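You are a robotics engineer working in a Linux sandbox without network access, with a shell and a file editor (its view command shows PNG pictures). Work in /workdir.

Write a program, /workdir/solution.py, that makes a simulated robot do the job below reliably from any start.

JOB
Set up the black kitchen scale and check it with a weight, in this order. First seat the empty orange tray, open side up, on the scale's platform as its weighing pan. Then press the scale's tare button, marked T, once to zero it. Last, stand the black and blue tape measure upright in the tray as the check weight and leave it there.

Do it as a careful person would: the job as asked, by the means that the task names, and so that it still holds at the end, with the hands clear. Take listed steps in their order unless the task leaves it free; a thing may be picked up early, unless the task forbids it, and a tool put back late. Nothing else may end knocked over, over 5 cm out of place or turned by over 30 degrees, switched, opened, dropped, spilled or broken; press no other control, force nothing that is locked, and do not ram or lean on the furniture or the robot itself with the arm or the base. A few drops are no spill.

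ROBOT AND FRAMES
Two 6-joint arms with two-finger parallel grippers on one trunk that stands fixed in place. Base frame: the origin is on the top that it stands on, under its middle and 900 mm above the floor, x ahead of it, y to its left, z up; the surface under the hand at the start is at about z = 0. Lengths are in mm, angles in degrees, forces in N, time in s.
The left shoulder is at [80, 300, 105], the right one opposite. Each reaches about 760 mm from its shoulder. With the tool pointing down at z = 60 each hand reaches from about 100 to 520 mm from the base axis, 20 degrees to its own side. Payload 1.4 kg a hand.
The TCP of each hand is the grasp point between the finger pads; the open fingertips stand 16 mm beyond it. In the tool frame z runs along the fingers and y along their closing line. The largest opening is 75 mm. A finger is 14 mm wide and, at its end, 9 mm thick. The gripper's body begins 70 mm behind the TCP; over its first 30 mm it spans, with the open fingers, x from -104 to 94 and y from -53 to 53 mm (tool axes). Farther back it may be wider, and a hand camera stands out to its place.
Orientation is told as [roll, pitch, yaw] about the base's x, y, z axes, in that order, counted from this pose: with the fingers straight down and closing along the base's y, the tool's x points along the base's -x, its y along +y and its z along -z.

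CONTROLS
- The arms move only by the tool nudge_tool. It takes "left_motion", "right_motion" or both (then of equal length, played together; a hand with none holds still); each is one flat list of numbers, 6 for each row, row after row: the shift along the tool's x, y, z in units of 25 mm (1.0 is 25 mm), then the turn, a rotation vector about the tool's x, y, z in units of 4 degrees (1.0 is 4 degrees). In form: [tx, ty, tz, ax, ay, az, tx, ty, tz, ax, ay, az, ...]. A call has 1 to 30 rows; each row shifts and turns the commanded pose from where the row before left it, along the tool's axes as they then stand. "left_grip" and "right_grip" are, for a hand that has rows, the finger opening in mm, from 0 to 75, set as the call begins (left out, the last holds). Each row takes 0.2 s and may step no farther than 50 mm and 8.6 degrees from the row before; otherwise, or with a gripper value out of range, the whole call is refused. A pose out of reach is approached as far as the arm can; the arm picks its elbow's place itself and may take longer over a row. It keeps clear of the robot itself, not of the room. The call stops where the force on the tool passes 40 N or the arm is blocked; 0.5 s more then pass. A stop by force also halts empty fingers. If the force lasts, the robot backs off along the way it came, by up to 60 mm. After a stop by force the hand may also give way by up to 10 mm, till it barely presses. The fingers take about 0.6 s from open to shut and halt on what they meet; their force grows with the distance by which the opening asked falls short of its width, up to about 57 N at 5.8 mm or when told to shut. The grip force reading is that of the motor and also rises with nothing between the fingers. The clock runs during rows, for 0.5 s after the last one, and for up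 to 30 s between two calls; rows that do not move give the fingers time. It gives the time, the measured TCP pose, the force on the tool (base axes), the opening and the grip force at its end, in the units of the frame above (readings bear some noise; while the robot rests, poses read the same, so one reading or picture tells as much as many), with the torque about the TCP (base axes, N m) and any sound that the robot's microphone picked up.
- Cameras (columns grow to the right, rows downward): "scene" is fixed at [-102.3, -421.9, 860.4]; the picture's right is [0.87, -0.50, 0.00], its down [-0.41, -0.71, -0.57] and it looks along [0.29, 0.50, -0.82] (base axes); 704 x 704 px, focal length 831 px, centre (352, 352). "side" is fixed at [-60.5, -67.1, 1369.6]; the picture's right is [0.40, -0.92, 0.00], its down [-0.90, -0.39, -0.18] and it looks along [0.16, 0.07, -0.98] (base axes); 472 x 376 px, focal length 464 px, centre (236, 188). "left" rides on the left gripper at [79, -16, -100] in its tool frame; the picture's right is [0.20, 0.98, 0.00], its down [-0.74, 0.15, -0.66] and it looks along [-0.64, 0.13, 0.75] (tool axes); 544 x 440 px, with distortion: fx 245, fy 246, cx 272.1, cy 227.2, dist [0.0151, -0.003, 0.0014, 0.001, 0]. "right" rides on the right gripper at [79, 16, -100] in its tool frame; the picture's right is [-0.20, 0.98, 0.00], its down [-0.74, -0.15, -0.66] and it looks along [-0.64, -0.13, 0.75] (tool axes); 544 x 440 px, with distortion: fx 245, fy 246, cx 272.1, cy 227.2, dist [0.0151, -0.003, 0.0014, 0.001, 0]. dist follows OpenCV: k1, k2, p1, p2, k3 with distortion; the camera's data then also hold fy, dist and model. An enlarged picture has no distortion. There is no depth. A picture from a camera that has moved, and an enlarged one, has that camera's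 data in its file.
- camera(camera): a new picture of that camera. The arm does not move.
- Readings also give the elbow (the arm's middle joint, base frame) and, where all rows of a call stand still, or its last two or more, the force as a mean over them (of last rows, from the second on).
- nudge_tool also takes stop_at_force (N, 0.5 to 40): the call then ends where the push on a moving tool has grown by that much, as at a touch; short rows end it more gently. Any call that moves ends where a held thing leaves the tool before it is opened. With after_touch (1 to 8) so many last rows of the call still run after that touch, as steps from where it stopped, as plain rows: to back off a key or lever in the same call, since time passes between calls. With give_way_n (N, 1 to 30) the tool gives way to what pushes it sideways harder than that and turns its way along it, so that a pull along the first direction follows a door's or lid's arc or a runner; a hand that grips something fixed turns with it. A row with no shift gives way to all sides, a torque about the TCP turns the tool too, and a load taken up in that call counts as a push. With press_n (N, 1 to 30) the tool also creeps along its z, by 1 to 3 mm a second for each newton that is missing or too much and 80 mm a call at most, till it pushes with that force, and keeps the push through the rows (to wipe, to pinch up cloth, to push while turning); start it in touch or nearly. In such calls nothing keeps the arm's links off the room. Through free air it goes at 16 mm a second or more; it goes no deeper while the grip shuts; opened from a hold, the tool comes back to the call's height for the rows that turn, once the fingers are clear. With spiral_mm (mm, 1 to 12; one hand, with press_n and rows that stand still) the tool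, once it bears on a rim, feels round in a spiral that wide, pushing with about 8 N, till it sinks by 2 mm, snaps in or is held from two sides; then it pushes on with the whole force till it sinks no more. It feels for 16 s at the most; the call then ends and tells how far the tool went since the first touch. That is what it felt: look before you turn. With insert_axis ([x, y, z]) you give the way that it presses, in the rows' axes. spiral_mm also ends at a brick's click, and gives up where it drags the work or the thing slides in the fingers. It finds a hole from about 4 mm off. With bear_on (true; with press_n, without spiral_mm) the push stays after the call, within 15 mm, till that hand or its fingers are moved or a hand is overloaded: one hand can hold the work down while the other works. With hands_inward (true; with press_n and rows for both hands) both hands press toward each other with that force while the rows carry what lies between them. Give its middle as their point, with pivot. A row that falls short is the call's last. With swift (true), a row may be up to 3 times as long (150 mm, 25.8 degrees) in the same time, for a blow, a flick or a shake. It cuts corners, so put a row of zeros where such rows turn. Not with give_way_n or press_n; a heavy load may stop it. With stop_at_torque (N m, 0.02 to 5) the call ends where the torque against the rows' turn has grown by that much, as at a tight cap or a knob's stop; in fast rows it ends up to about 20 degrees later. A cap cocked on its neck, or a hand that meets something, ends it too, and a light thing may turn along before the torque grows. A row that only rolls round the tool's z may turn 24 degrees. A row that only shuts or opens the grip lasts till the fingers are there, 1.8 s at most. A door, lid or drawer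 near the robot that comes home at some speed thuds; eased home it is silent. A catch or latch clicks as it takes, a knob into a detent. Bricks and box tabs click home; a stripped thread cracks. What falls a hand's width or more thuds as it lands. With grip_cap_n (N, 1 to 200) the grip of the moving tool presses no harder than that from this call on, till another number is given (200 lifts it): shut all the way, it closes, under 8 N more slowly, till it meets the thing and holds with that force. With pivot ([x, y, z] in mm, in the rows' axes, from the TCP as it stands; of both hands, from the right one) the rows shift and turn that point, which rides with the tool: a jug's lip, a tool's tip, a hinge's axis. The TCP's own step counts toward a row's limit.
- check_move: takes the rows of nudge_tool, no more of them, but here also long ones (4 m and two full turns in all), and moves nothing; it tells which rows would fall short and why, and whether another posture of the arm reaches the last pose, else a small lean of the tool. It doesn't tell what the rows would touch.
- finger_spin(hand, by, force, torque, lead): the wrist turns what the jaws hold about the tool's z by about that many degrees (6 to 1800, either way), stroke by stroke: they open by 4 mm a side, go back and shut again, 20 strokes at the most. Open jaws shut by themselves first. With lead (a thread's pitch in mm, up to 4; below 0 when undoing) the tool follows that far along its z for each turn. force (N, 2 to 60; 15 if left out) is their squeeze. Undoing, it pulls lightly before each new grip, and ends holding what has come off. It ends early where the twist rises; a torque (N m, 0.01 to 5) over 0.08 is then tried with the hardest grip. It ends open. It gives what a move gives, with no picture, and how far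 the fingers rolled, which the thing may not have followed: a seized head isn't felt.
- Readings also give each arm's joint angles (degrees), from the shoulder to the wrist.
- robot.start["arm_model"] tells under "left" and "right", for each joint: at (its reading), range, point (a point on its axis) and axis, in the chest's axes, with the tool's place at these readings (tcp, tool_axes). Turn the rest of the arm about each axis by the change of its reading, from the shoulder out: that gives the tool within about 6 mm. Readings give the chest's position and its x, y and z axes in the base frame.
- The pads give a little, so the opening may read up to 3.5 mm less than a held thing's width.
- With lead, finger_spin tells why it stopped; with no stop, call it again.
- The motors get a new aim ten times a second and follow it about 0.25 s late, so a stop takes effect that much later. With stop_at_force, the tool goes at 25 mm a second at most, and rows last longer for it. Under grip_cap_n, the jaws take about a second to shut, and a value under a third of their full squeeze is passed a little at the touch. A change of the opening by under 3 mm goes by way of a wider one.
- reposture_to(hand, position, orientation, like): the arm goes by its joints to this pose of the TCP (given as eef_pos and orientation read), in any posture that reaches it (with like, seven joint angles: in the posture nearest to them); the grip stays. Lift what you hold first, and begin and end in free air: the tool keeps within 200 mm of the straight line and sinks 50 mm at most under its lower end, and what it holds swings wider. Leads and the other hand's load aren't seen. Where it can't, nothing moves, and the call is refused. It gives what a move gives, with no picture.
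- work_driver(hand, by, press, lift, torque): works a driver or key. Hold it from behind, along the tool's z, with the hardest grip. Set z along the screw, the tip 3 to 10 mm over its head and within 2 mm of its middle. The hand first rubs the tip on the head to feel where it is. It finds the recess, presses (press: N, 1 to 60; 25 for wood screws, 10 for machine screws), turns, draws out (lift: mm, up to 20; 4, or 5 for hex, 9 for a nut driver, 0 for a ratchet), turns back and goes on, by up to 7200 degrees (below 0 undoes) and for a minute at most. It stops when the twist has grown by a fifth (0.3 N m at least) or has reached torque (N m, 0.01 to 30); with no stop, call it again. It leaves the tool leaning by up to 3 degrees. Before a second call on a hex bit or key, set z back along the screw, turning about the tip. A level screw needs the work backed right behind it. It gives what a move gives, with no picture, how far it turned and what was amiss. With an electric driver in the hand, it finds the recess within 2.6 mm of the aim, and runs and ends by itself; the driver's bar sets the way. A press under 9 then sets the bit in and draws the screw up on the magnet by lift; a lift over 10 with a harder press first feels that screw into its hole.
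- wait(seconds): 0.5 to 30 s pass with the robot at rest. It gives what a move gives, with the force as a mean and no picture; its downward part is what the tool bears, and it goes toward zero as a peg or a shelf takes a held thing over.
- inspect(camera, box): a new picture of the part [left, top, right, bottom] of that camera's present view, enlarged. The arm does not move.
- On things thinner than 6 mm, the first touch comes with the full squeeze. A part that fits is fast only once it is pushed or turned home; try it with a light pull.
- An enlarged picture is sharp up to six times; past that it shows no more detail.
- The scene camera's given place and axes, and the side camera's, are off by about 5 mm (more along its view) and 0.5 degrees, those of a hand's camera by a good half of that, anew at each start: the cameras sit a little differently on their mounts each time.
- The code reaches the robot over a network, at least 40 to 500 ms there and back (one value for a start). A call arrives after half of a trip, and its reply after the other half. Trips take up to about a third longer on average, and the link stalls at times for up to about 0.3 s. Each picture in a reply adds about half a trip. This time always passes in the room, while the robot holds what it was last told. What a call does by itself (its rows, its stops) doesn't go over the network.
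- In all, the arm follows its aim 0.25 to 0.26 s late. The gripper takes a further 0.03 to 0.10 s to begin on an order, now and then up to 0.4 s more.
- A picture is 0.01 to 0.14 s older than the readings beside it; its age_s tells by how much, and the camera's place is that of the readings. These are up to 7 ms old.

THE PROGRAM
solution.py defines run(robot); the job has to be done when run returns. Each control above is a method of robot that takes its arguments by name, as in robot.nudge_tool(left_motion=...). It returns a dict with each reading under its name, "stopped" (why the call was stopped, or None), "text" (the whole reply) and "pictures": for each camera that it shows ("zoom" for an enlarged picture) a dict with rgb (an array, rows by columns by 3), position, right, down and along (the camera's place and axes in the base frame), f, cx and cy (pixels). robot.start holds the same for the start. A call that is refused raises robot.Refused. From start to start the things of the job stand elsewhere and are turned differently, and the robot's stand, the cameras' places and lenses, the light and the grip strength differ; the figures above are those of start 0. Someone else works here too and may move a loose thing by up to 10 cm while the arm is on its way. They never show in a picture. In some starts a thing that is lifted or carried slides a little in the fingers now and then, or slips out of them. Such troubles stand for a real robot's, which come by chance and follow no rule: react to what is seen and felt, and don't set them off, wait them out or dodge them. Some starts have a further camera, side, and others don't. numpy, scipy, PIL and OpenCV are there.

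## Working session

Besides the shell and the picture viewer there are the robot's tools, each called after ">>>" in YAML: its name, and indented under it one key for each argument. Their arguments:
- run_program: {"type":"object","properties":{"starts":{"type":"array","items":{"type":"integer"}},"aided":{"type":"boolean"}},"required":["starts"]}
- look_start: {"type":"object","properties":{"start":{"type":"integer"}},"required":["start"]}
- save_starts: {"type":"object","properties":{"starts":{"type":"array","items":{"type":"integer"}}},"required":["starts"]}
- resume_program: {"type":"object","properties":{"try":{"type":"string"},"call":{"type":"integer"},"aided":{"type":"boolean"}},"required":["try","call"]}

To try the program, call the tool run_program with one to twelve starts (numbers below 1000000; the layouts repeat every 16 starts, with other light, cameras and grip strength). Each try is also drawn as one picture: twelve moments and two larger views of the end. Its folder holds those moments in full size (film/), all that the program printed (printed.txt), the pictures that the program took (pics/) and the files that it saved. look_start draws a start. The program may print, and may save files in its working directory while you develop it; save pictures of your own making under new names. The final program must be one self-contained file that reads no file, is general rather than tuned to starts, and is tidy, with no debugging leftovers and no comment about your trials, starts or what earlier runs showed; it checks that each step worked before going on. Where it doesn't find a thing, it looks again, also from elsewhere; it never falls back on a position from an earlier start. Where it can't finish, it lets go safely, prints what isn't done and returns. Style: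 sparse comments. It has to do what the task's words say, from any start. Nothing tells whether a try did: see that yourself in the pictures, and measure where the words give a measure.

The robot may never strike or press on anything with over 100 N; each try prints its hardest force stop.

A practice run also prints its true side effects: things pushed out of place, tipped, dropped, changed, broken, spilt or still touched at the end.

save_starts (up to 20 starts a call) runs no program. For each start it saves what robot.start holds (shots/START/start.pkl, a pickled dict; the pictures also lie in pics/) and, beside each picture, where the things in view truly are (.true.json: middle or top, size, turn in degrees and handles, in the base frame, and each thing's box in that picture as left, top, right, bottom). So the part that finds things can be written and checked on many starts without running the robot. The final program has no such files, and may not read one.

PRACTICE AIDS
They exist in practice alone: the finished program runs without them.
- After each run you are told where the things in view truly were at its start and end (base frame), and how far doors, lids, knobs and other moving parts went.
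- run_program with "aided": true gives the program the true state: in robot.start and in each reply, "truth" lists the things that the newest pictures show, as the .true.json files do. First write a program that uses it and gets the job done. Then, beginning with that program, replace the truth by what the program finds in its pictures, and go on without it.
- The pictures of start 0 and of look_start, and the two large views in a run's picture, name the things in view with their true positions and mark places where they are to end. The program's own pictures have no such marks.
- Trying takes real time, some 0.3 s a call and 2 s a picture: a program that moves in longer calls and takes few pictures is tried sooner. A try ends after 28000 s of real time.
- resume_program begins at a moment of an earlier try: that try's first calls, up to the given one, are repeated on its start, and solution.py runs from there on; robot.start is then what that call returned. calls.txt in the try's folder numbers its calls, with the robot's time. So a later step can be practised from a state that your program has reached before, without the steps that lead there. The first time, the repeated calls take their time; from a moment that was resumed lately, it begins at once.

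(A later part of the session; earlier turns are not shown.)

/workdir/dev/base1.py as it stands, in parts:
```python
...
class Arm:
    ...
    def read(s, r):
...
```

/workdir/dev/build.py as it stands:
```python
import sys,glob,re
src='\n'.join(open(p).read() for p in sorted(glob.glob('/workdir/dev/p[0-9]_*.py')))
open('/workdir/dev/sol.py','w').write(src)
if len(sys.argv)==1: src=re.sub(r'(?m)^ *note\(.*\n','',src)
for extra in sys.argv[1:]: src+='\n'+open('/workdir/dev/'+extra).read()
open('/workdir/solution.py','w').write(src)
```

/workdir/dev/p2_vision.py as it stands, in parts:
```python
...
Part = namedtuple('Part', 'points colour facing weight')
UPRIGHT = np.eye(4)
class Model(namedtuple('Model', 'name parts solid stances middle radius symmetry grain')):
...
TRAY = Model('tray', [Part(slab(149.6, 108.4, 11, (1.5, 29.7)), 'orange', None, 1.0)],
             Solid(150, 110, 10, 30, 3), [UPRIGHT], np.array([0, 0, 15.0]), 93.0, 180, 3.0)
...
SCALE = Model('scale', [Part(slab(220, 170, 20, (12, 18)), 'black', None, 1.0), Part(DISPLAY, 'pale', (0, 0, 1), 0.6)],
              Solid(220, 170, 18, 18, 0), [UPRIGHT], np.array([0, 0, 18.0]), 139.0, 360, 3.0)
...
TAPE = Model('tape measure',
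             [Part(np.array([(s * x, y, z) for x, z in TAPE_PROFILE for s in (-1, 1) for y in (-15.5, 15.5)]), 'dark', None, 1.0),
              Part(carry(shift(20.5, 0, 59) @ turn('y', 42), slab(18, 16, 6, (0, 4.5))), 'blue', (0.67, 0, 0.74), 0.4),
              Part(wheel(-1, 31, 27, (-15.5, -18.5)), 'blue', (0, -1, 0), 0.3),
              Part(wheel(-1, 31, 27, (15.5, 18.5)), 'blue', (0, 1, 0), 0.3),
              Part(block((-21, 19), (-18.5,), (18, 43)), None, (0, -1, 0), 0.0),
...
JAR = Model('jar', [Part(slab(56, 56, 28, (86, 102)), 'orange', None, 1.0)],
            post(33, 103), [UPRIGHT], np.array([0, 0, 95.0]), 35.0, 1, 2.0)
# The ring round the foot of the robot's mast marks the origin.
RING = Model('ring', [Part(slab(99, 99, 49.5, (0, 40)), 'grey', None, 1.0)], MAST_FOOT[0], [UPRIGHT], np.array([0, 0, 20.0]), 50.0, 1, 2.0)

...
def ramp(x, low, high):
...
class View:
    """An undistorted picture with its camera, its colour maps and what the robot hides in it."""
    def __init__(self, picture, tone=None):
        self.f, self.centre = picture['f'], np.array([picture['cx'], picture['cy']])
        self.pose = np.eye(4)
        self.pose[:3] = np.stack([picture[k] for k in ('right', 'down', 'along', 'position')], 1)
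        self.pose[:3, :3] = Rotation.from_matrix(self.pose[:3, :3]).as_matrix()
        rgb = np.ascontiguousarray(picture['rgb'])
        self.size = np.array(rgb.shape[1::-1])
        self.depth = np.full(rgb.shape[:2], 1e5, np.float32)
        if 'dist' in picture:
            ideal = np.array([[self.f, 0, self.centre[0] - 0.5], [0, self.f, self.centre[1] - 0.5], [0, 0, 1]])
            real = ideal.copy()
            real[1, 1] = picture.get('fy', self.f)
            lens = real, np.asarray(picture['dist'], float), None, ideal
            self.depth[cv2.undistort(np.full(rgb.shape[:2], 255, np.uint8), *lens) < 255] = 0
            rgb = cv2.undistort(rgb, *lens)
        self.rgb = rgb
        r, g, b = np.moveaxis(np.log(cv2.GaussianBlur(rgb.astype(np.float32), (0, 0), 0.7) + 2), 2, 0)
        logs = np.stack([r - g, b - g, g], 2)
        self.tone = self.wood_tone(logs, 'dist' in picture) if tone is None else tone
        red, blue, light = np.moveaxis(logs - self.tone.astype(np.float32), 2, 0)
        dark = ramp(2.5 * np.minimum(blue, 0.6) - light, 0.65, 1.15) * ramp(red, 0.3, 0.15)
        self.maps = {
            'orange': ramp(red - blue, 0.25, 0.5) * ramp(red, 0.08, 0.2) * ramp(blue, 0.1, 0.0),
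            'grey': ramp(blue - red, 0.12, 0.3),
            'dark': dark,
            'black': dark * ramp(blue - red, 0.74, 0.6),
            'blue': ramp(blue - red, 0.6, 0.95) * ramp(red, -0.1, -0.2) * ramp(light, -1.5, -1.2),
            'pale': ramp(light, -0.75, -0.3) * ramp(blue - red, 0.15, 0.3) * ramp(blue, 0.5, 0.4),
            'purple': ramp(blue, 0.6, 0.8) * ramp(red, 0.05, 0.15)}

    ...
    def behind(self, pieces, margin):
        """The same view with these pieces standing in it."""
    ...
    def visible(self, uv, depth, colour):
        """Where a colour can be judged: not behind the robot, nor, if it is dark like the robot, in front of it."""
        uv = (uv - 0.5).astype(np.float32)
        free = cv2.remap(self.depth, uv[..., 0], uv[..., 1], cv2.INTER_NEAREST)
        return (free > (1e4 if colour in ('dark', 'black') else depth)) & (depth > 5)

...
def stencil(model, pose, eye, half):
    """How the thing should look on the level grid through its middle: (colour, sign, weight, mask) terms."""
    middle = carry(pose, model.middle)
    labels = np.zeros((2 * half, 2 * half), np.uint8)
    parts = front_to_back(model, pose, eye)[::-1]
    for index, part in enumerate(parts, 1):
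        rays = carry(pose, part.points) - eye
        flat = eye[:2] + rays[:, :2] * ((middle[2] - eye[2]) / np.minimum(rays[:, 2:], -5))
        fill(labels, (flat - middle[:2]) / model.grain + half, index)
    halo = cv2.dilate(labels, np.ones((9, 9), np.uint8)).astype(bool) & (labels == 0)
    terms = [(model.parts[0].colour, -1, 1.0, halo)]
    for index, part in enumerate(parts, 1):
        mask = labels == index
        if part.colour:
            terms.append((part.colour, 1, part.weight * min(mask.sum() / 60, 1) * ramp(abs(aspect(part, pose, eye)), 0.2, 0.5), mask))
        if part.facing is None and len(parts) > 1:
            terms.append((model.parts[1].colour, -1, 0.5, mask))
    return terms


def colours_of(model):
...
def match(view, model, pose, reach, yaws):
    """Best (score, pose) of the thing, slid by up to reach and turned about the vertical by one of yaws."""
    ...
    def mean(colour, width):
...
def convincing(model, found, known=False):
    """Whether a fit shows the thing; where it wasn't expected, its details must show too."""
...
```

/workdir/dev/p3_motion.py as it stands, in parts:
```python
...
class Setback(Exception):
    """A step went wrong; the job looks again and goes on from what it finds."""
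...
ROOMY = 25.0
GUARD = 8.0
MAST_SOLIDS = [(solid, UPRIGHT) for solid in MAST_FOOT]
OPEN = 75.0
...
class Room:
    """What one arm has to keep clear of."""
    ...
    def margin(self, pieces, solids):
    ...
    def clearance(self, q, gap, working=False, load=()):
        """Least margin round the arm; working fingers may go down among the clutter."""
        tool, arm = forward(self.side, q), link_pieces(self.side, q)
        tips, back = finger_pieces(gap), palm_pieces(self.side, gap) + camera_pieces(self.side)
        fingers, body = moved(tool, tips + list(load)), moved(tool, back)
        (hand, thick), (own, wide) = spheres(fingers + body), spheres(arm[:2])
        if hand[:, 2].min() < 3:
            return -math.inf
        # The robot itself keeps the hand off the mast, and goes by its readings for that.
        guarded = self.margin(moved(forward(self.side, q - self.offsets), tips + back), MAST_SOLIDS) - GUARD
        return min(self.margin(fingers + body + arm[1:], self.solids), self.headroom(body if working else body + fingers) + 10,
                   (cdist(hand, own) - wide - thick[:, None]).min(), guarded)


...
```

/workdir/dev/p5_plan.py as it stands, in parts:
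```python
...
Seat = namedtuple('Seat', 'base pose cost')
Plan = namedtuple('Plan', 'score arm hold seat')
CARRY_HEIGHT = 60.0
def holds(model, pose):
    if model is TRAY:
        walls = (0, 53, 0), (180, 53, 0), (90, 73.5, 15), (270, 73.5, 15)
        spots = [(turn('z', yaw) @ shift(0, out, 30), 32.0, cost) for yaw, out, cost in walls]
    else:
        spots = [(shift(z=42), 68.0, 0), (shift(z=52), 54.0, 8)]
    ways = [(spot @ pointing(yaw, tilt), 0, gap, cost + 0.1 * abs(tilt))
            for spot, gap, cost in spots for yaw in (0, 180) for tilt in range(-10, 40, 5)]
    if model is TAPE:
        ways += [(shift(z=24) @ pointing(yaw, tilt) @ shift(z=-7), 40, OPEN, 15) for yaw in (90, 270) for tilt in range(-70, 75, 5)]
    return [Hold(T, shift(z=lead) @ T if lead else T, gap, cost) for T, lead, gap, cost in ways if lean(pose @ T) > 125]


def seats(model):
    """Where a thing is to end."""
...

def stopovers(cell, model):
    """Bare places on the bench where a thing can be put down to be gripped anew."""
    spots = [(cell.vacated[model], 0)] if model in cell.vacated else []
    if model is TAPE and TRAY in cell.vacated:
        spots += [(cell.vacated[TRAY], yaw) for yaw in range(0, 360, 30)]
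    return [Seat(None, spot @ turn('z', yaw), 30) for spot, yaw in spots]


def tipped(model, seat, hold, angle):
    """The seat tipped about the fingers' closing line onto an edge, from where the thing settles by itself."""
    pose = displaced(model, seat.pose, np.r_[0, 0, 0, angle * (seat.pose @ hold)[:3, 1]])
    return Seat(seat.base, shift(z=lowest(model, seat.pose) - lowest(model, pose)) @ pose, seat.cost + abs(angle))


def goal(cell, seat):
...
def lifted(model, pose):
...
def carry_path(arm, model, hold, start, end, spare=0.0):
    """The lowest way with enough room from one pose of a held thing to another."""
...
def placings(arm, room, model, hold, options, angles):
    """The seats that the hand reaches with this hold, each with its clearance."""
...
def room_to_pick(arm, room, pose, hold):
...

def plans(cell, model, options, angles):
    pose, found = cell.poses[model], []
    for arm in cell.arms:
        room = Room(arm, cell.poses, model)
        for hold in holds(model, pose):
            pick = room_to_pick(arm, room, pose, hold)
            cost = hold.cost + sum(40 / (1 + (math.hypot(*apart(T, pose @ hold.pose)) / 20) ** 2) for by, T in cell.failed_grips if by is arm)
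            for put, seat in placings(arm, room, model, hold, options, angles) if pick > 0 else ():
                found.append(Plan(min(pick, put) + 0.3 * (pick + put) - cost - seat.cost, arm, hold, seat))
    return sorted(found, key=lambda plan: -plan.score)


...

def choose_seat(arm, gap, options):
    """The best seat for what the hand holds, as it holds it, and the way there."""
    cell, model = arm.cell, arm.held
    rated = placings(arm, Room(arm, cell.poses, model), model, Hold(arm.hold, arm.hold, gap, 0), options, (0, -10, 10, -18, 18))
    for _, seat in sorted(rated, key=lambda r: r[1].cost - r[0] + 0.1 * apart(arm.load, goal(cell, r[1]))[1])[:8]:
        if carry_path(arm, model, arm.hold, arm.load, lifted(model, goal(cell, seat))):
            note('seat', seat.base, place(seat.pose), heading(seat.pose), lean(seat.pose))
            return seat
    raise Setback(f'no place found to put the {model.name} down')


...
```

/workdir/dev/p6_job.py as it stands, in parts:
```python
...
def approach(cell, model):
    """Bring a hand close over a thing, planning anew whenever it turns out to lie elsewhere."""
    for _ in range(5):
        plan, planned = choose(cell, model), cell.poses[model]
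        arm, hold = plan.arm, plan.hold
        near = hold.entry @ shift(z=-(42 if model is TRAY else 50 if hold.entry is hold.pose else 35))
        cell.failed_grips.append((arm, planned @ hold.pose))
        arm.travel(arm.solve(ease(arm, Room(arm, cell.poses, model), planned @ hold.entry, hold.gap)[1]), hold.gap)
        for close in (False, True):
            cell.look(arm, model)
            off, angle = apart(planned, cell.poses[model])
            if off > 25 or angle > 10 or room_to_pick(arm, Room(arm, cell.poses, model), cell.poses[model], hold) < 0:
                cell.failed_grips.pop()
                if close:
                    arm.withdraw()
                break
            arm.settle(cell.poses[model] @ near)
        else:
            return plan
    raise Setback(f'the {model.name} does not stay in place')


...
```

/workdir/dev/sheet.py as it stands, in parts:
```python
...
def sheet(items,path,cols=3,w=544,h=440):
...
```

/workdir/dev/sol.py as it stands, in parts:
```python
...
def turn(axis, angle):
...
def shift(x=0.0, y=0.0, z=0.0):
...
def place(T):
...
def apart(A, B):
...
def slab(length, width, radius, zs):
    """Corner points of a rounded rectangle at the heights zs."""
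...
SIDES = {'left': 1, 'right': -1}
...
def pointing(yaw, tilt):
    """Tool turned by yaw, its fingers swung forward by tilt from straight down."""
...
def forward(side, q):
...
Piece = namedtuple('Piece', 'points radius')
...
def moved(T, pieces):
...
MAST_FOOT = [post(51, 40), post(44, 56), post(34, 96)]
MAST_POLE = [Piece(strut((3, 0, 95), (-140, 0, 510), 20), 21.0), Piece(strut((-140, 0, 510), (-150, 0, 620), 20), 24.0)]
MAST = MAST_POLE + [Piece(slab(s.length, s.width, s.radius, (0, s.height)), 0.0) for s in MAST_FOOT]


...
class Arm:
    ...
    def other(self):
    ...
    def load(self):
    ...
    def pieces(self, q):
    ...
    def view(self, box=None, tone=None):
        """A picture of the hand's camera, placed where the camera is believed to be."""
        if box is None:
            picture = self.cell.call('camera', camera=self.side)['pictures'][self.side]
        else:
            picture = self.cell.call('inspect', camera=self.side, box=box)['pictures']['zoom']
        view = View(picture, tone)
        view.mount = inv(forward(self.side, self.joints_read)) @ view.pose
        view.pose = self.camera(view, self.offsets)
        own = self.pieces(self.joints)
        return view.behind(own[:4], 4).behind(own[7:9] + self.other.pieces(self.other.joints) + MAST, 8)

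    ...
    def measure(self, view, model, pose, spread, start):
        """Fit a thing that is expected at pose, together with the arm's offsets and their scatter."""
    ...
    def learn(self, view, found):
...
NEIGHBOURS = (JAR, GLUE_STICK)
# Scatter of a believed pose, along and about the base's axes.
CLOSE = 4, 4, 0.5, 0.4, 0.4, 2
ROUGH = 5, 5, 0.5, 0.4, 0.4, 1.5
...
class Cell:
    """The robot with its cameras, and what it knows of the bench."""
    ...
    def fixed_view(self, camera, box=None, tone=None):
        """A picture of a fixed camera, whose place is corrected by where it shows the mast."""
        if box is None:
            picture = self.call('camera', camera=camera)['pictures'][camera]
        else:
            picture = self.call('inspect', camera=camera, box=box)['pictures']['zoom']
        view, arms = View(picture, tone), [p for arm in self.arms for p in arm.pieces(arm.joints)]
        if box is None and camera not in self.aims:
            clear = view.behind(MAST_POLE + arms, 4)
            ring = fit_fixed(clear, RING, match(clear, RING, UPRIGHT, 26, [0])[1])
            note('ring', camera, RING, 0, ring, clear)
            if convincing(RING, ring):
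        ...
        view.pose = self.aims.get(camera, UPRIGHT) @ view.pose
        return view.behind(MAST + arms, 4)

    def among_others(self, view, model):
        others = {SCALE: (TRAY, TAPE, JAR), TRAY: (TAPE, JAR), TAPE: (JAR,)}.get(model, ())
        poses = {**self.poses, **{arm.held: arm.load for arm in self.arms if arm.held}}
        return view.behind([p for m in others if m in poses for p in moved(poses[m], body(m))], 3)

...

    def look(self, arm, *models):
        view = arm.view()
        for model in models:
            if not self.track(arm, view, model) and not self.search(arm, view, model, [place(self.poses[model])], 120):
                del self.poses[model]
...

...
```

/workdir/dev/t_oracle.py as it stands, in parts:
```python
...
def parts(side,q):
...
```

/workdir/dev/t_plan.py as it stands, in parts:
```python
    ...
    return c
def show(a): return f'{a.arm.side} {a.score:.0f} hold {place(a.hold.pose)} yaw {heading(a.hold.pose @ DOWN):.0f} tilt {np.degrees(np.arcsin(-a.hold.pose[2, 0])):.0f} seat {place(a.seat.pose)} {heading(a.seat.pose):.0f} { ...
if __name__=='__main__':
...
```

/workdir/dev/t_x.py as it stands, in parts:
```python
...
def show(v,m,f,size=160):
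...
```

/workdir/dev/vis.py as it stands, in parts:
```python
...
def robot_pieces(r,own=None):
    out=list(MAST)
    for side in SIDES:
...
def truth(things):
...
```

View /workdir/tmp/a.png

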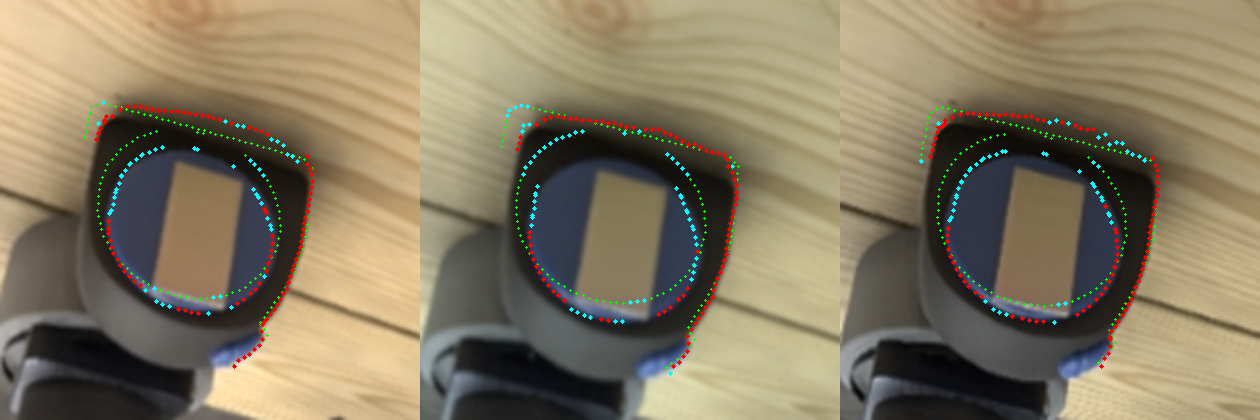

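```bash
cd /workdir/dev && cp sol.py old/sol_014.py && python3 - <<'EOF'
def sub(path,a,b):
    s=open(path).read(); assert s.count(a)==1,(path,a,s.count(a)); open(path,'w').write(s.replace(a,b))
sub('p2_vision.py','ramp(light, -1.5, -1.2)','ramp(light, -2.1, -1.7)')
sub('p2_vision.py',"""RING = Model('ring', [Part(slab(99, 99, 49.5, (0, 40)), 'grey', None, 1.0)], MAST_FOOT[0], [UPRIGHT], np.array([0, 0, 20.0]), 50.0, 1, 2.0)""",
"""RING = Model('ring', [Part(slab(99, 99, 49.5, (0, 40)), 'grey', None, 1.0),
                      Part(np.vstack([slab(74, 74, 4, (42, 56)), slab(52, 52, 4, (96,))]), None, (0, 0, 1), 0.0)],
             MAST_FOOT[0], [UPRIGHT], np.array([0, 0, 20.0]), 50.0, 1, 2.0)""")
sub('p2_vision.py',"if part.facing is None and len(parts) > 1:\n            terms.append((model.parts[1].colour","if part.facing is None and len(colours_of(model)) > 1:\n            terms.append((model.parts[1].colour")
sub('p2_vision.py',"if colour in ('dark', 'black') else depth","if colour in ('grey', 'dark', 'black') else depth")
sub('p3_motion.py',"self.other.pieces(self.other.joints) + MAST, 8)","self.other.pieces(self.other.joints) + MAST_POLE, 8)")
sub('p1_geom.py',"MAST = MAST_POLE + [Piece(slab(s.length, s.width, s.radius, (0, s.height)), 0.0) for s in MAST_FOOT]\n","")
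sub('p4_cell.py','''        view, arms = View(picture, tone), [p for arm in self.arms for p in arm.pieces(arm.joints)]
        if box is None and camera not in self.aims:
            clear = view.behind(MAST_POLE + arms, 4)
''','''        view, robot = View(picture, tone), MAST_POLE + [p for arm in self.arms for p in arm.pieces(arm.joints)]
        if box is None and camera not in self.aims:
            clear = view.behind(robot, 4)
''')
sub('p4_cell.py',"view.behind(MAST + arms, 4)","view.behind(robot, 4)")
sub('p4_cell.py',"""        others = {SCALE: (TRAY, TAPE, JAR), TRAY: (TAPE, JAR), TAPE: (JAR,)}.get(model, ())
        poses = {**self.poses,""","""        others = {SCALE: (TRAY, TAPE, JAR, RING), TRAY: (TAPE, JAR, RING), TAPE: (JAR, RING), RING: (TAPE,)}.get(model, ())
        poses = {RING: UPRIGHT, **self.poses,""")
sub('p4_cell.py','''    def look(self, arm, *models):
        view = arm.view()
''','''    def take_bearing(self, arm, view):
        """Learn the arm's offsets from the mast's ring."""
        close = self.among_others(view, RING)
        found = max((arm.measure(close, RING, UPRIGHT, EXACT, s) for s in (UPRIGHT, match(close, RING, UPRIGHT, 30, [0])[1])), key=strength)
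        note('bearing', arm.side, RING, found.surprise, found, close)
        if convincing(RING, found) and found.surprise < 25:
            arm.learn(view, found)

    def look(self, arm, *models):
        view = arm.view()
        if math.hypot(*place(arm.pose)) < 260:
            self.take_bearing(arm, view)
''')
sub('p4_cell.py',"CLOSE = 4, 4","EXACT = 0.5, 0.5, 0.5, 0.3, 0.3, 0.3\nCLOSE = 4, 4")
EOF
python3 build.py hook.py; cat > t_y.py <<'EOF'
import sol,sys
from t_x import *
import sheet as S
"""re-run the hand looks of a log in order, with the present code"""
def looks(run,lo=0,hi=10**9):
    L=pickle.load(open(glob.glob(f'/workdir/runs/{run}*')[0]+'/log.pkl','rb')); N=open(glob.glob(f'/workdir/runs/{run}*')[0]+'/notes.txt').read().split('\n')
    out=[]
    class R:
        start=L[0][2]; Refused=Exception
        def camera(s,**k): return L[R.i][2]
    c=Cell(R()); M={m.name[:4]:m for m in (SCALE,TRAY,TAPE)}; rng=np.random.default_rng(0)
    def note(*a):
        if a[0] in('hand','bearing') and a[2] not in NEIGHBOURS and lo<=R.i+1<=hi:
            f=a[4]; t=tr.get(a[2].name,UPRIGHT); print(f' [{R.i+1}] {a[2].name[:4]} sur {a[3]:.1f} sup {f.support:.2f} len {f.length:.0f}/{f.marks:.0f} err {(place(f.pose)-place(t))[:2]}',end='')
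            if f.length: out.append(show(a[5],a[2],f,200))
    sol.note=note
    for i,(n,k,r) in enumerate(L):
        R.i=i
        if 'time_s' in r and 'left_joint angles' in r: c.readings=r
        ms=[M[l.split()[3][:4]] for l in N if l.startswith(f'[{i+1}] hand') and l.split()[3][:4] in M]
        if n=='camera' and k['camera'] in SIDES and ms and not any(l.startswith(f'[{i+1}] held') for l in N):
            tr=truth(r['truth']['things'] if isinstance(r['truth'],dict) else r['truth']); arm=c.arms[k['camera']=='right']
            if arm.gap>25 and arm.gap<34 and TAPE not in ms and place(arm.pose)[0]>400: continue
            for m in (SCALE,TRAY,TAPE):
                if m.name in tr and (m not in c.poses or apart(c.poses[m],tr[m.name])[0]>25): c.poses[m],c.spreads[m]=shift(*rng.normal(0,2,2))@tr[m.name],ROUGH
            try: c.look(arm,*ms)
            except Setback as e: print(' SETBACK',end='')
            if lo<=i+1<=hi: print()
    return out
if __name__=='__main__':
    ims=[]
    for a in sys.argv[1:]:
        run,lo,hi=a.split(':'); print(run); ims+=looks(run,int(lo),int(hi))
    S.sheet([('',i) for i in ims[:20]],'../tmp/a.png',5,256,256)
EOF
sed -i 's/out=list(MAST)/out=list(MAST_POLE)/' vis.py; python3 t_y.py 014_start43:55:70 014_start27:52:70 014_start59:50:70
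```

```text
014_start43
 [56] ring sur 3.0 sup 0.25 len 21/0 err [ 0. -0.] [56] tape sur 3.8 sup 0.49 len 113/39 err [-5.  -0.9] SETBACK
 [62] ring sur 8.9 sup 0.91 len 109/0 err [-0.1 -0.1] [62] tape sur 4.3 sup 0.91 len 141/58 err [-5.9 -4.8]
 [64] ring sur 9.6 sup 0.99 len 123/0 err [-0.2 -0.1] [64] tape sur 0.5 sup 0.86 len 166/57 err [-5.5 -3.1]
014_start27
 [53] ring sur 1.2 sup 0.44 len 35/0 err [ 0. -0.] [53] tape sur 2.2 sup 0.50 len 116/41 err [-3.7 -0.1]
 [59] ring sur 0.6 sup 0.80 len 110/0 err [-0. -0.] [59] tape sur 0.3 sup 0.92 len 157/58 err [-4.  -0.8]
 [62] ring sur 2.1 sup 0.98 len 130/0 err [-0.1 -0. ] [62] tape sur 0.1 sup 0.89 len 174/57 err [-3.5 -0.1]
 [65] ring sur 1.1 sup 1.00 len 125/0 err [-0.1 -0. ] [65] tape sur 1.2 sup 0.98 len 181/55 err [-3.1  0.4]
 SETBACK014_start59
 [51] ring sur 7.4 sup 0.43 len 39/0 err [ 0.1 -0. ] [51] tape sur 3.7 sup 0.49 len 125/26 err [-2. -1.] SETBACK
 [57] ring sur 8.1 sup 0.99 len 123/0 err [-0.1 -0.1] [57] tape sur 0.9 sup 0.92 len 154/58 err [-3.6 -2.6]
 [60] ring sur 4.5 sup 1.00 len 130/0 err [-0.1 -0.1] [60] tape sur 0.3 sup 0.88 len 173/57 err [-4.5 -1.9]
```

View /workdir/tmp/a.png

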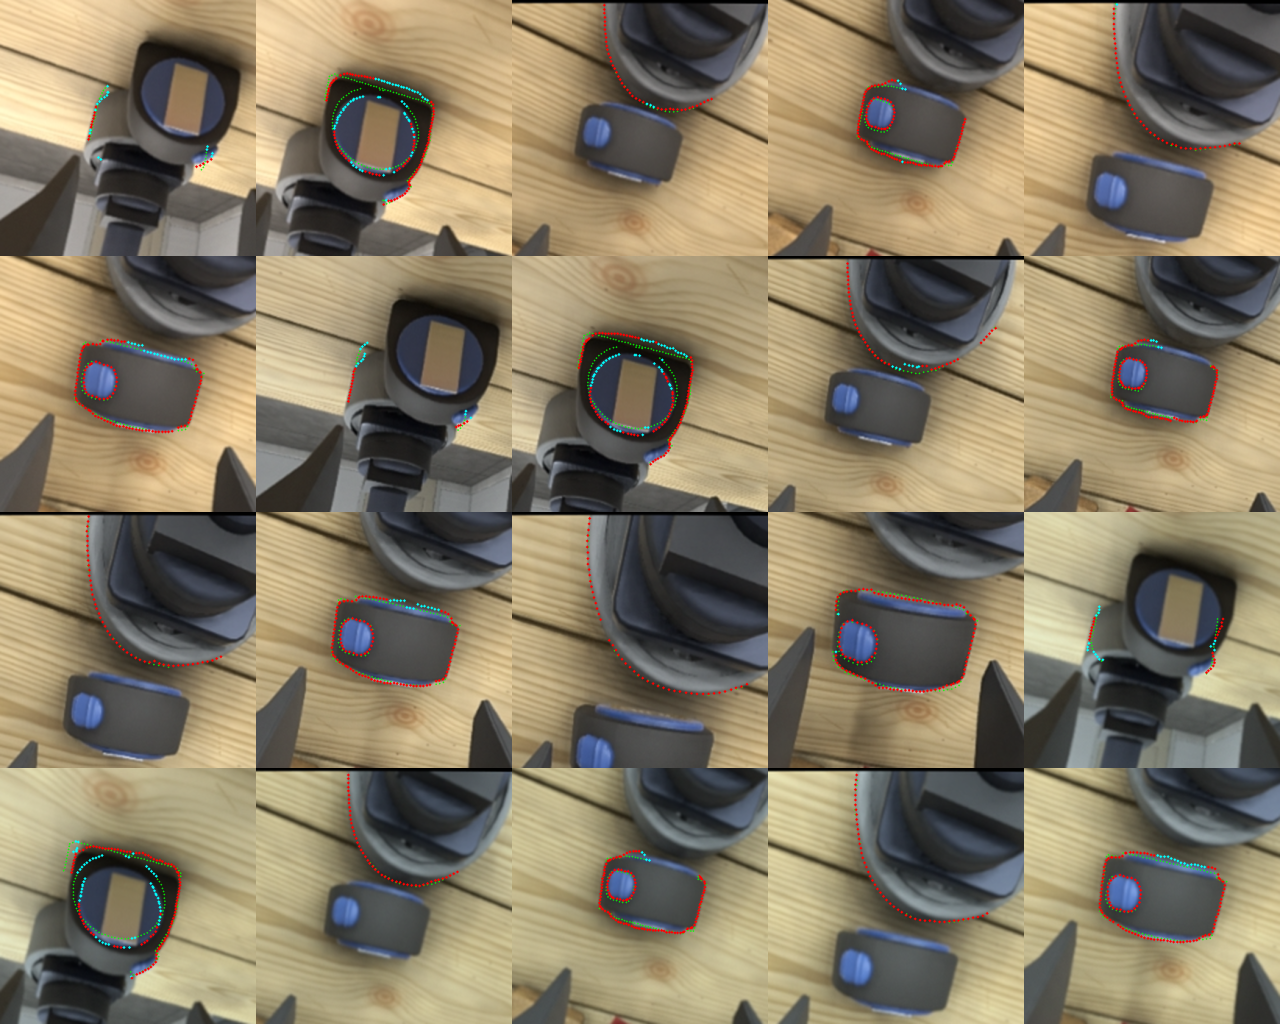

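```bash
cd /workdir/dev && cat > t_z.py <<'EOF'
from vis import *
np.set_printoptions(precision=2,suppress=True,linewidth=220)
for run,n in (('014_start43',56),('014_start59',51)):
    L=pickle.load(open(glob.glob(f'/workdir/runs/{run}*')[0]+'/log.pkl','rb')); v=View(L[n-1][2]['pictures']['left'])
    r,g,b=np.moveaxis(np.log(cv2.GaussianBlur(v.rgb.astype(np.float32),(0,0),.7)+2),2,0); x=np.stack([r-g,b-g,g],2)-v.tone
    col=cv2.blur(v.maps['dark'],(31,31))[70:120,230:330].sum(0).argmax()+230-14
    print(run,'tone',v.tone,col)
    rows=range(68,126,3)
    for k,nm in enumerate(('red','blue','light')): print(nm,np.array([x[y,col,k] for y in rows]))
    print('dark',np.array([v.maps['dark'][y,col] for y in rows])); print('bluem',np.array([v.maps['blue'][y,col] for y in rows]))
EOF
python3 t_z.py
```

```text
014_start43 tone [ 0.14 -0.28  5.28] 250
red [-0.01 -0.01 -0.01 -0.   -0.01 -0.   -0.01 -0.02  0.    0.01  0.04  0.04  0.04  0.03  0.01  0.01  0.03  0.04  0.04  0.02]
blue [ 0.04  0.03  0.02  0.01  0.04  0.03  0.03  0.05  0.05  0.04 -0.   -0.01 -0.    0.04  0.01  0.03  0.05  0.05  0.1   0.09]
light [-0.06 -0.06 -0.1  -0.17 -0.16 -0.24 -0.29 -0.38 -0.74 -1.04 -1.36 -1.55 -1.65 -1.65 -1.65 -1.64 -1.68 -1.69 -1.73 -1.72]
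dark [0.   0.   0.   0.   0.   0.   0.   0.   0.43 1.   1.   1.   1.   1.   1.   1.   1.   1.   1.   1.  ]
bluem [0. 0. 0. 0. 0. 0. 0. 0. 0. 0. 0. 0. 0. 0. 0. 0. 0. 0. 0. 0.]
014_start59 tone [ 0.05 -0.24  5.22] 246
red [-0.01 -0.01 -0.   -0.01 -0.02 -0.01 -0.   -0.01 -0.   -0.01 -0.    0.01  0.02  0.01  0.02  0.01 -0.    0.   -0.    0.02]
blue [0.03 0.03 0.01 0.01 0.03 0.03 0.04 0.04 0.03 0.04 0.03 0.02 0.07 0.05 0.07 0.05 0.05 0.06 0.12 0.15]
light [-0.09 -0.1  -0.16 -0.19 -0.21 -0.27 -0.34 -0.58 -0.96 -1.29 -1.46 -1.58 -1.62 -1.64 -1.67 -1.69 -1.7  -1.69 -1.74 -1.76]
dark [0.   0.   0.   0.   0.   0.   0.   0.07 0.77 1.   1.   1.   1.   1.   1.   1.   1.   1.   1.   1.  ]
bluem [0. 0. 0. 0. 0. 0. 0. 0. 0. 0. 0. 0. 0. 0. 0. 0. 0. 0. 0. 0.]
```

```bash
cd /workdir/dev && cat > t_z.py <<'EOF'
from vis import *
np.set_printoptions(precision=2,suppress=True,linewidth=220)
for run,n,col in (('014_start43',56,268),('014_start59',51,266)):
    L=pickle.load(open(glob.glob(f'/workdir/runs/{run}*')[0]+'/log.pkl','rb')); v=View(L[n-1][2]['pictures']['left'])
    r,g,b=np.moveaxis(np.log(cv2.GaussianBlur(v.rgb.astype(np.float32),(0,0),.7)+2),2,0); x=np.stack([r-g,b-g,g],2)-v.tone
    rows=range(96,180,5)
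    for k,nm in enumerate(('red','blue','light')): print(nm,np.array([x[y,col,k] for y in rows]))
    print('bluem',np.array([v.maps['blue'][y,col] for y in rows]))
EOF
python3 t_z.py
```

```text
red [ 0.05 -0.07 -0.2  -0.19 -0.18 -0.18 -0.19 -0.18 -0.18 -0.19 -0.22 -0.2  -0.04 -0.11 -0.1  -0.09 -0.1 ]
blue [0.01 0.33 0.53 0.53 0.53 0.54 0.52 0.51 0.51 0.51 0.54 0.49 0.23 0.24 0.25 0.26 0.24]
light [-2.09 -1.71 -1.13 -1.13 -1.13 -1.14 -1.11 -1.13 -1.12 -1.13 -1.11 -0.58 -1.65 -0.6  -0.57 -0.6  -0.68]
bluem [0.   0.   0.39 0.31 0.26 0.26 0.28 0.21 0.19 0.26 0.46 0.24 0.   0.   0.   0.   0.  ]
red [ 0.01 -0.18 -0.2  -0.19 -0.21 -0.18 -0.18 -0.17 -0.15 -0.14 -0.08 -0.15 -0.11 -0.1  -0.11 -0.11 -0.11]
blue [0.08 0.47 0.51 0.51 0.51 0.51 0.5  0.48 0.47 0.41 0.36 0.44 0.31 0.24 0.24 0.24 0.23]
light [-2.13 -1.17 -1.12 -1.13 -1.13 -1.12 -1.12 -1.13 -1.15 -1.09 -0.88 -0.49 -1.56 -0.63 -0.59 -0.63 -0.67]
bluem [0.   0.12 0.32 0.24 0.33 0.19 0.18 0.12 0.04 0.   0.   0.   0.   0.   0.   0.   0.  ]
```

```bash
cd /workdir/dev && cat > t_reg.py <<'EOF'
"""regression of hand looks over logged runs: summary per model"""
import io,contextlib,re,sys
from multiprocessing import Pool
import t_y,glob,os,numpy as np
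t_y.show=lambda *a:None
def one(run):
    f=io.StringIO()
    with contextlib.redirect_stdout(f): t_y.looks(run)
    return run,f.getvalue()
if __name__=='__main__':
    runs=[os.path.basename(d) for p in sys.argv[1:] for d in sorted(glob.glob(f'/workdir/runs/{p}*'))]
    with Pool(2) as p: R=p.map(one,runs)
    S={}
    for run,t in R:
        for m in re.finditer(r'\[(\d+)\] (\w+) sur ([\d.]+) sup ([\d.]+) len (\d+)/(\d+) err \[\s*(\S+)\s+(\S+)\s*\]',t):
            S.setdefault(m[2],[]).append((run[:3]+run[9:]+':'+m[1],*map(float,m.groups()[2:])))
        if 'SETBACK' in t: print(run,'SETBACK',t.count('SETBACK'))
    for k,v in S.items():
        a=np.array([x[1:] for x in v]); print(k,len(v),'sup',np.percentile(a[:,1],[0,5,25,50]).round(2),'sur',np.percentile(a[:,0],[50,90,100]).round(1),'marks',np.percentile(a[:,3],[5,25,50]).round(),'err rms',np.sqrt((a[:,4:]**2).mean(0)).round(1))
        if k!='ring': print('   worst',[(x[0],x[2]) for x in sorted(v,key=lambda x:x[2])[:7]])
EOF
sed -i "s/runs\/{run}\*')\[0\]/runs\/{run}')[0]/g" t_y.py; time python3 t_reg.py 011 014; sed -i "s/ramp(blue - red, 0.6, 0.95) \* ramp(red, -0.1, -0.2)/ramp(blue - red, 0.5, 0.78) * ramp(red, -0.1, -0.18)/" p2_vision.py; python3 build.py hook.py;  python3 t_reg.py 011 014
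```

```text
014_start27 SETBACK 1
014_start43 SETBACK 1
014_start59 SETBACK 1
scal 82 sup [0.8 0.8 0.9 0.9] sur [ 0.6  5.7 10.5] marks [140. 152. 172.] err rms [4.6 1.7]
   worst [('01441:43', 0.75), ('01441:45', 0.76), ('01123:40', 0.77), ('01125:41', 0.77), ('01128:46', 0.78), ('01459:40', 0.78), ('01446:45', 0.8)]
ring 56 sup [0.  0.  0.  0.7] sur [0.3 4.2 9.6] marks [0. 0. 0.] err rms [0. 0.]
tray 70 sup [0.3 0.9 1.  1. ] sur [0.9 4.5 7.2] marks [0. 0. 0.] err rms [4.2 2.1]
   worst [('01427:73', 0.28), ('01128:82', 0.88), ('01441:50', 0.9), ('01128:50', 0.93), ('01441:90', 0.93), ('01125:47', 0.94), ('01441:20', 0.94)]
tape 53 sup [0.5 0.6 0.9 0.9] sur [1.2 5.3 9.5] marks [ 0.  0. 57.] err rms [3.4 2.7]
   worst [('01443:56', 0.49), ('01459:51', 0.49), ('01427:53', 0.5), ('01120:96', 0.61), ('01131:60', 0.71), ('01131:57', 0.75), ('01441:90', 0.81)]
014_start27 SETBACK 1
scal 82 sup [0.8 0.8 0.9 0.9] sur [ 0.7  5.7 11. ] marks [140. 152. 172.] err rms [4.6 1.7]
   worst [('01441:43', 0.75), ('01441:45', 0.76), ('01123:40', 0.77), ('01125:41', 0.77), ('01128:46', 0.78), ('01459:40', 0.78), ('01446:45', 0.8)]
ring 56 sup [0.  0.  0.  0.7] sur [0.3 2.8 7.4] marks [0. 0. 0.] err rms [0. 0.]
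tray 70 sup [0.3 0.9 1.  1. ] sur [0.9 4.5 6.8] marks [0. 0. 0.] err rms [4.2 2.1]
   worst [('01427:73', 0.27), ('01128:82', 0.88), ('01441:50', 0.9), ('01128:50', 0.93), ('01441:90', 0.93), ('01125:47', 0.94), ('01441:20', 0.94)]
tape 53 sup [0.6 0.7 0.9 0.9] sur [ 1.3  6.2 10.2] marks [ 0.  0. 58.] err rms [3.8 2.6]
   worst [('01120:96', 0.61), ('01443:56', 0.7), ('01131:60', 0.71), ('01459:51', 0.71), ('01427:53', 0.72), ('01131:57', 0.75), ('01441:90', 0.82)]
real	1m34.683s
user	2m39.953s
sys	0m3.227s
```

```bash
cd /workdir/dev && python3 - <<'EOF'
def sub(path,a,b):
    s=open(path).read(); assert s.count(a)==1,(path,a,s.count(a)); open(path,'w').write(s.replace(a,b))
sub('p3_motion.py','''        # The robot itself keeps the hand off the mast, and goes by its readings for that.
        guarded = self.margin(moved(forward(self.side, q - self.offsets), tips + back), MAST_SOLIDS) - GUARD
''','''        # The robot stops the hand short of the mast by its own readings; that is a hindrance, but no collision.
        guarded = 3 * np.logaddexp(0, (self.margin(moved(forward(self.side, q - self.offsets), tips + back), MAST_SOLIDS) - GUARD) / 3)
''')
s=open('p5_plan.py').read()
a=s.index('def plans(cell'); b=s.index('def choose_seat')
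s=s[:a]+'''def merit(pick, put):
    return min(pick, put) + 0.3 * (pick + put)


def plans(cell, model, options, angles):
    """Plans from the best down; the seats of a hold are rated only once it could be the best."""
    pose, rooms, queue = cell.poses[model], {arm: Room(arm, cell.poses, model) for arm in cell.arms}, []
    for arm, hold in itertools.product(cell.arms, holds(model, pose)):
        pick = room_to_pick(arm, rooms[arm], pose, hold)
        failed = sum(40 / (1 + (math.hypot(*apart(T, pose @ hold.pose)) / 20) ** 2) for by, T in cell.failed_grips if by is arm)
        if pick > 0:
            queue.append(Plan(merit(pick, ROOMY) - hold.cost - failed, pick, arm, hold, None))
    while queue:
        queue.sort(key=lambda plan: plan.score)
        plan = queue.pop()
        if plan.seat:
            yield plan
        else:
            queue += [plan._replace(score=plan.score - merit(plan.room, ROOMY) + merit(plan.room, put) - seat.cost, seat=seat)
                      for put, seat in placings(plan.arm, rooms[plan.arm], model, plan.hold, options, angles)]


def choose(cell, model):
    """The best arm, hold and seat; a thing is set down tipped only if nothing else can be done."""
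    start = lifted(model, cell.poses[model])
    for angles in (0,), (-18, -10, 10, 18):
        for plan in itertools.islice(plans(cell, model, seats(model) + stopovers(cell, model), angles), 30):
            if carry_path(plan.arm, model, plan.hold.pose, start, lifted(model, goal(cell, plan.seat)), 6):
                note('plan', plan.arm.side, model, plan.score, plan.room, plan, None)
                return plan
    raise Setback(f'no way found to move the {model.name}')


'''+s[b:]
s=s.replace("'score arm hold seat'","'score room arm hold seat'")
s=s.replace("""        ways += [(shift(z=24) @ pointing(yaw, tilt) @ shift(z=-7), 40, OPEN, 15) for yaw in (90, 270) for tilt in range(-70, 75, 5)]""",
"""        ways += [(shift(0, aside, 24) @ pointing(yaw, tilt) @ shift(z=-7), 40, OPEN, 15 + abs(aside))
                 for aside in (-5, 0, 5) for yaw in (90, 270) for tilt in range(-70, 75, 5)]""")
s=s.replace("spots = [(shift(z=42), 68.0, 0), (shift(z=52), 54.0, 8)]","spots = [(shift(z=42), 68.0, 0), (shift(z=52), 54.0, 8), (shift(-8, 0, 44), 60.0, 8), (shift(8, 0, 44), 60.0, 8)]")
open('p5_plan.py','w').write(s)
sub('p6_job.py','''            if off > 25 or angle > 10 or room_to_pick(arm, Room(arm, cell.poses, model), cell.poses[model], hold) < 0:
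''','''            room = room_to_pick(arm, Room(arm, cell.poses, model), cell.poses[model], hold)
            if off > 25 or angle > 10 or room < min(plan.room / 2, 4):
''')
sub('t_plan.py',"{a.score:.0f} hold","{a.score:.0f} {a.room:.0f} hold")
EOF
python3 build.py hook.py; python3 t_plan.py | cut -d'|' -f1,3,4
```

```text
0 | left 35 25 hold [ 0.  0. 42.] yaw 180 tilt 20 seat [0. 0. 3.] -105 0 | view l 0 15 press r 0 25 9.7s
1 | right 34 25 hold [ 0.  0. 42.] yaw 180 tilt 35 seat [0. 0. 3.] -90 0 | view l -0 15 press r 0 25 10.5s
2 | right 25 24 hold [-8.  0. 44.] yaw 0 tilt 30 seat [0. 0. 3.] 120 0 | view l -0 15 press r 0 25 12.8s
3 | left 35 25 hold [ 0.  0. 42.] yaw 0 tilt 20 seat [0. 0. 3.] 75 0 | view l 0 15 press r 0 25 10.7s
4 | left 33 23 hold [ 0.  0. 42.] yaw 0 tilt 20 seat [0. 0. 3.] 105 0 | view l 0 10 press r 0 25 9.8s
5 | left 17 11 hold [ 0.  0. 42.] yaw 0 tilt 20 seat [0. 0. 3.] 75 0 | view l 0 15 press r 0 25 11.2s
6 | left 31 22 hold [ 0.  0. 42.] yaw 0 tilt 20 seat [0. 0. 3.] 75 0 | view l 0 15 press r 0 25 12.1s
7 | right 36 25 hold [ 0.  0. 42.] yaw 0 tilt 15 seat [0. 0. 3.] -75 0 | view r -0 10 press r 0 25 10.6s
8 | left 27 19 hold [ 0.  0. 42.] yaw 180 tilt 20 seat [0. 0. 3.] -105 0 | view l 0 15 press r 0 25 10.5s
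9 | left 21 21 hold [ 8.  0. 44.] yaw 180 tilt 25 seat [0. 0. 3.] -120 0 | view l -0 15 press r 0 25 12.5s
10 | left 35 25 hold [ 0.  0. 42.] yaw 180 tilt 20 seat [0. 0. 3.] -105 0 | view l 0 15 press r 0 25 10.7s
11 | left 4 11 hold [ 0.   4.  29.7] yaw -90 tilt 35 seat [0. 0. 3.] 180 0 | view l 0 10 press l 0 25 12.6s
12 | left 31 22 hold [ 0.  0. 42.] yaw 0 tilt 30 seat [0. 0. 3.] 105 0 | view l 0 10 press l 0 25 9.9s
13 | left 32 23 hold [ 0.  0. 42.] yaw 0 tilt 20 seat [0. 0. 3.] 75 0 | view l 0 15 press r 0 25 10.0s
14 | right 15 17 hold [ 0.  0. 52.] yaw 0 tilt 35 seat [0. 0. 3.] 135 0 | view l 0 15 press r 0 25 10.4s
15 | right 25 19 hold [ 0.  0. 42.] yaw 0 tilt 30 seat [0. 0. 3.] 120 0 | view l -0 15 press r 0 25 12.7s
```

```bash
cd /workdir/dev && python3 - <<'EOF'
s=open('p5_plan.py').read()
a=s.index('def stopovers('); b=s.index('def tipped')
s=s[:a]+'''def stopovers(cell, model):
    """Bare places on the bench where a thing can be put down to be gripped anew; one where it has been is the last resort."""
    options = [Seat(None, cell.vacated[model], 70)] if model in cell.vacated else []
    if model is TAPE and TRAY in cell.vacated:
        spot = cell.vacated[TRAY]
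        been = any(apart(spot, known[model])[0] < 60 for known in (cell.poses, cell.vacated) if model in known)
        options += [Seat(None, spot @ turn('z', yaw), 70 if been else 30) for yaw in range(0, 360, 30)]
    return options


'''+s[b:]
open('p5_plan.py','w').write(s)
EOF
python3 build.py hook.py
```

```text
(no output)
```

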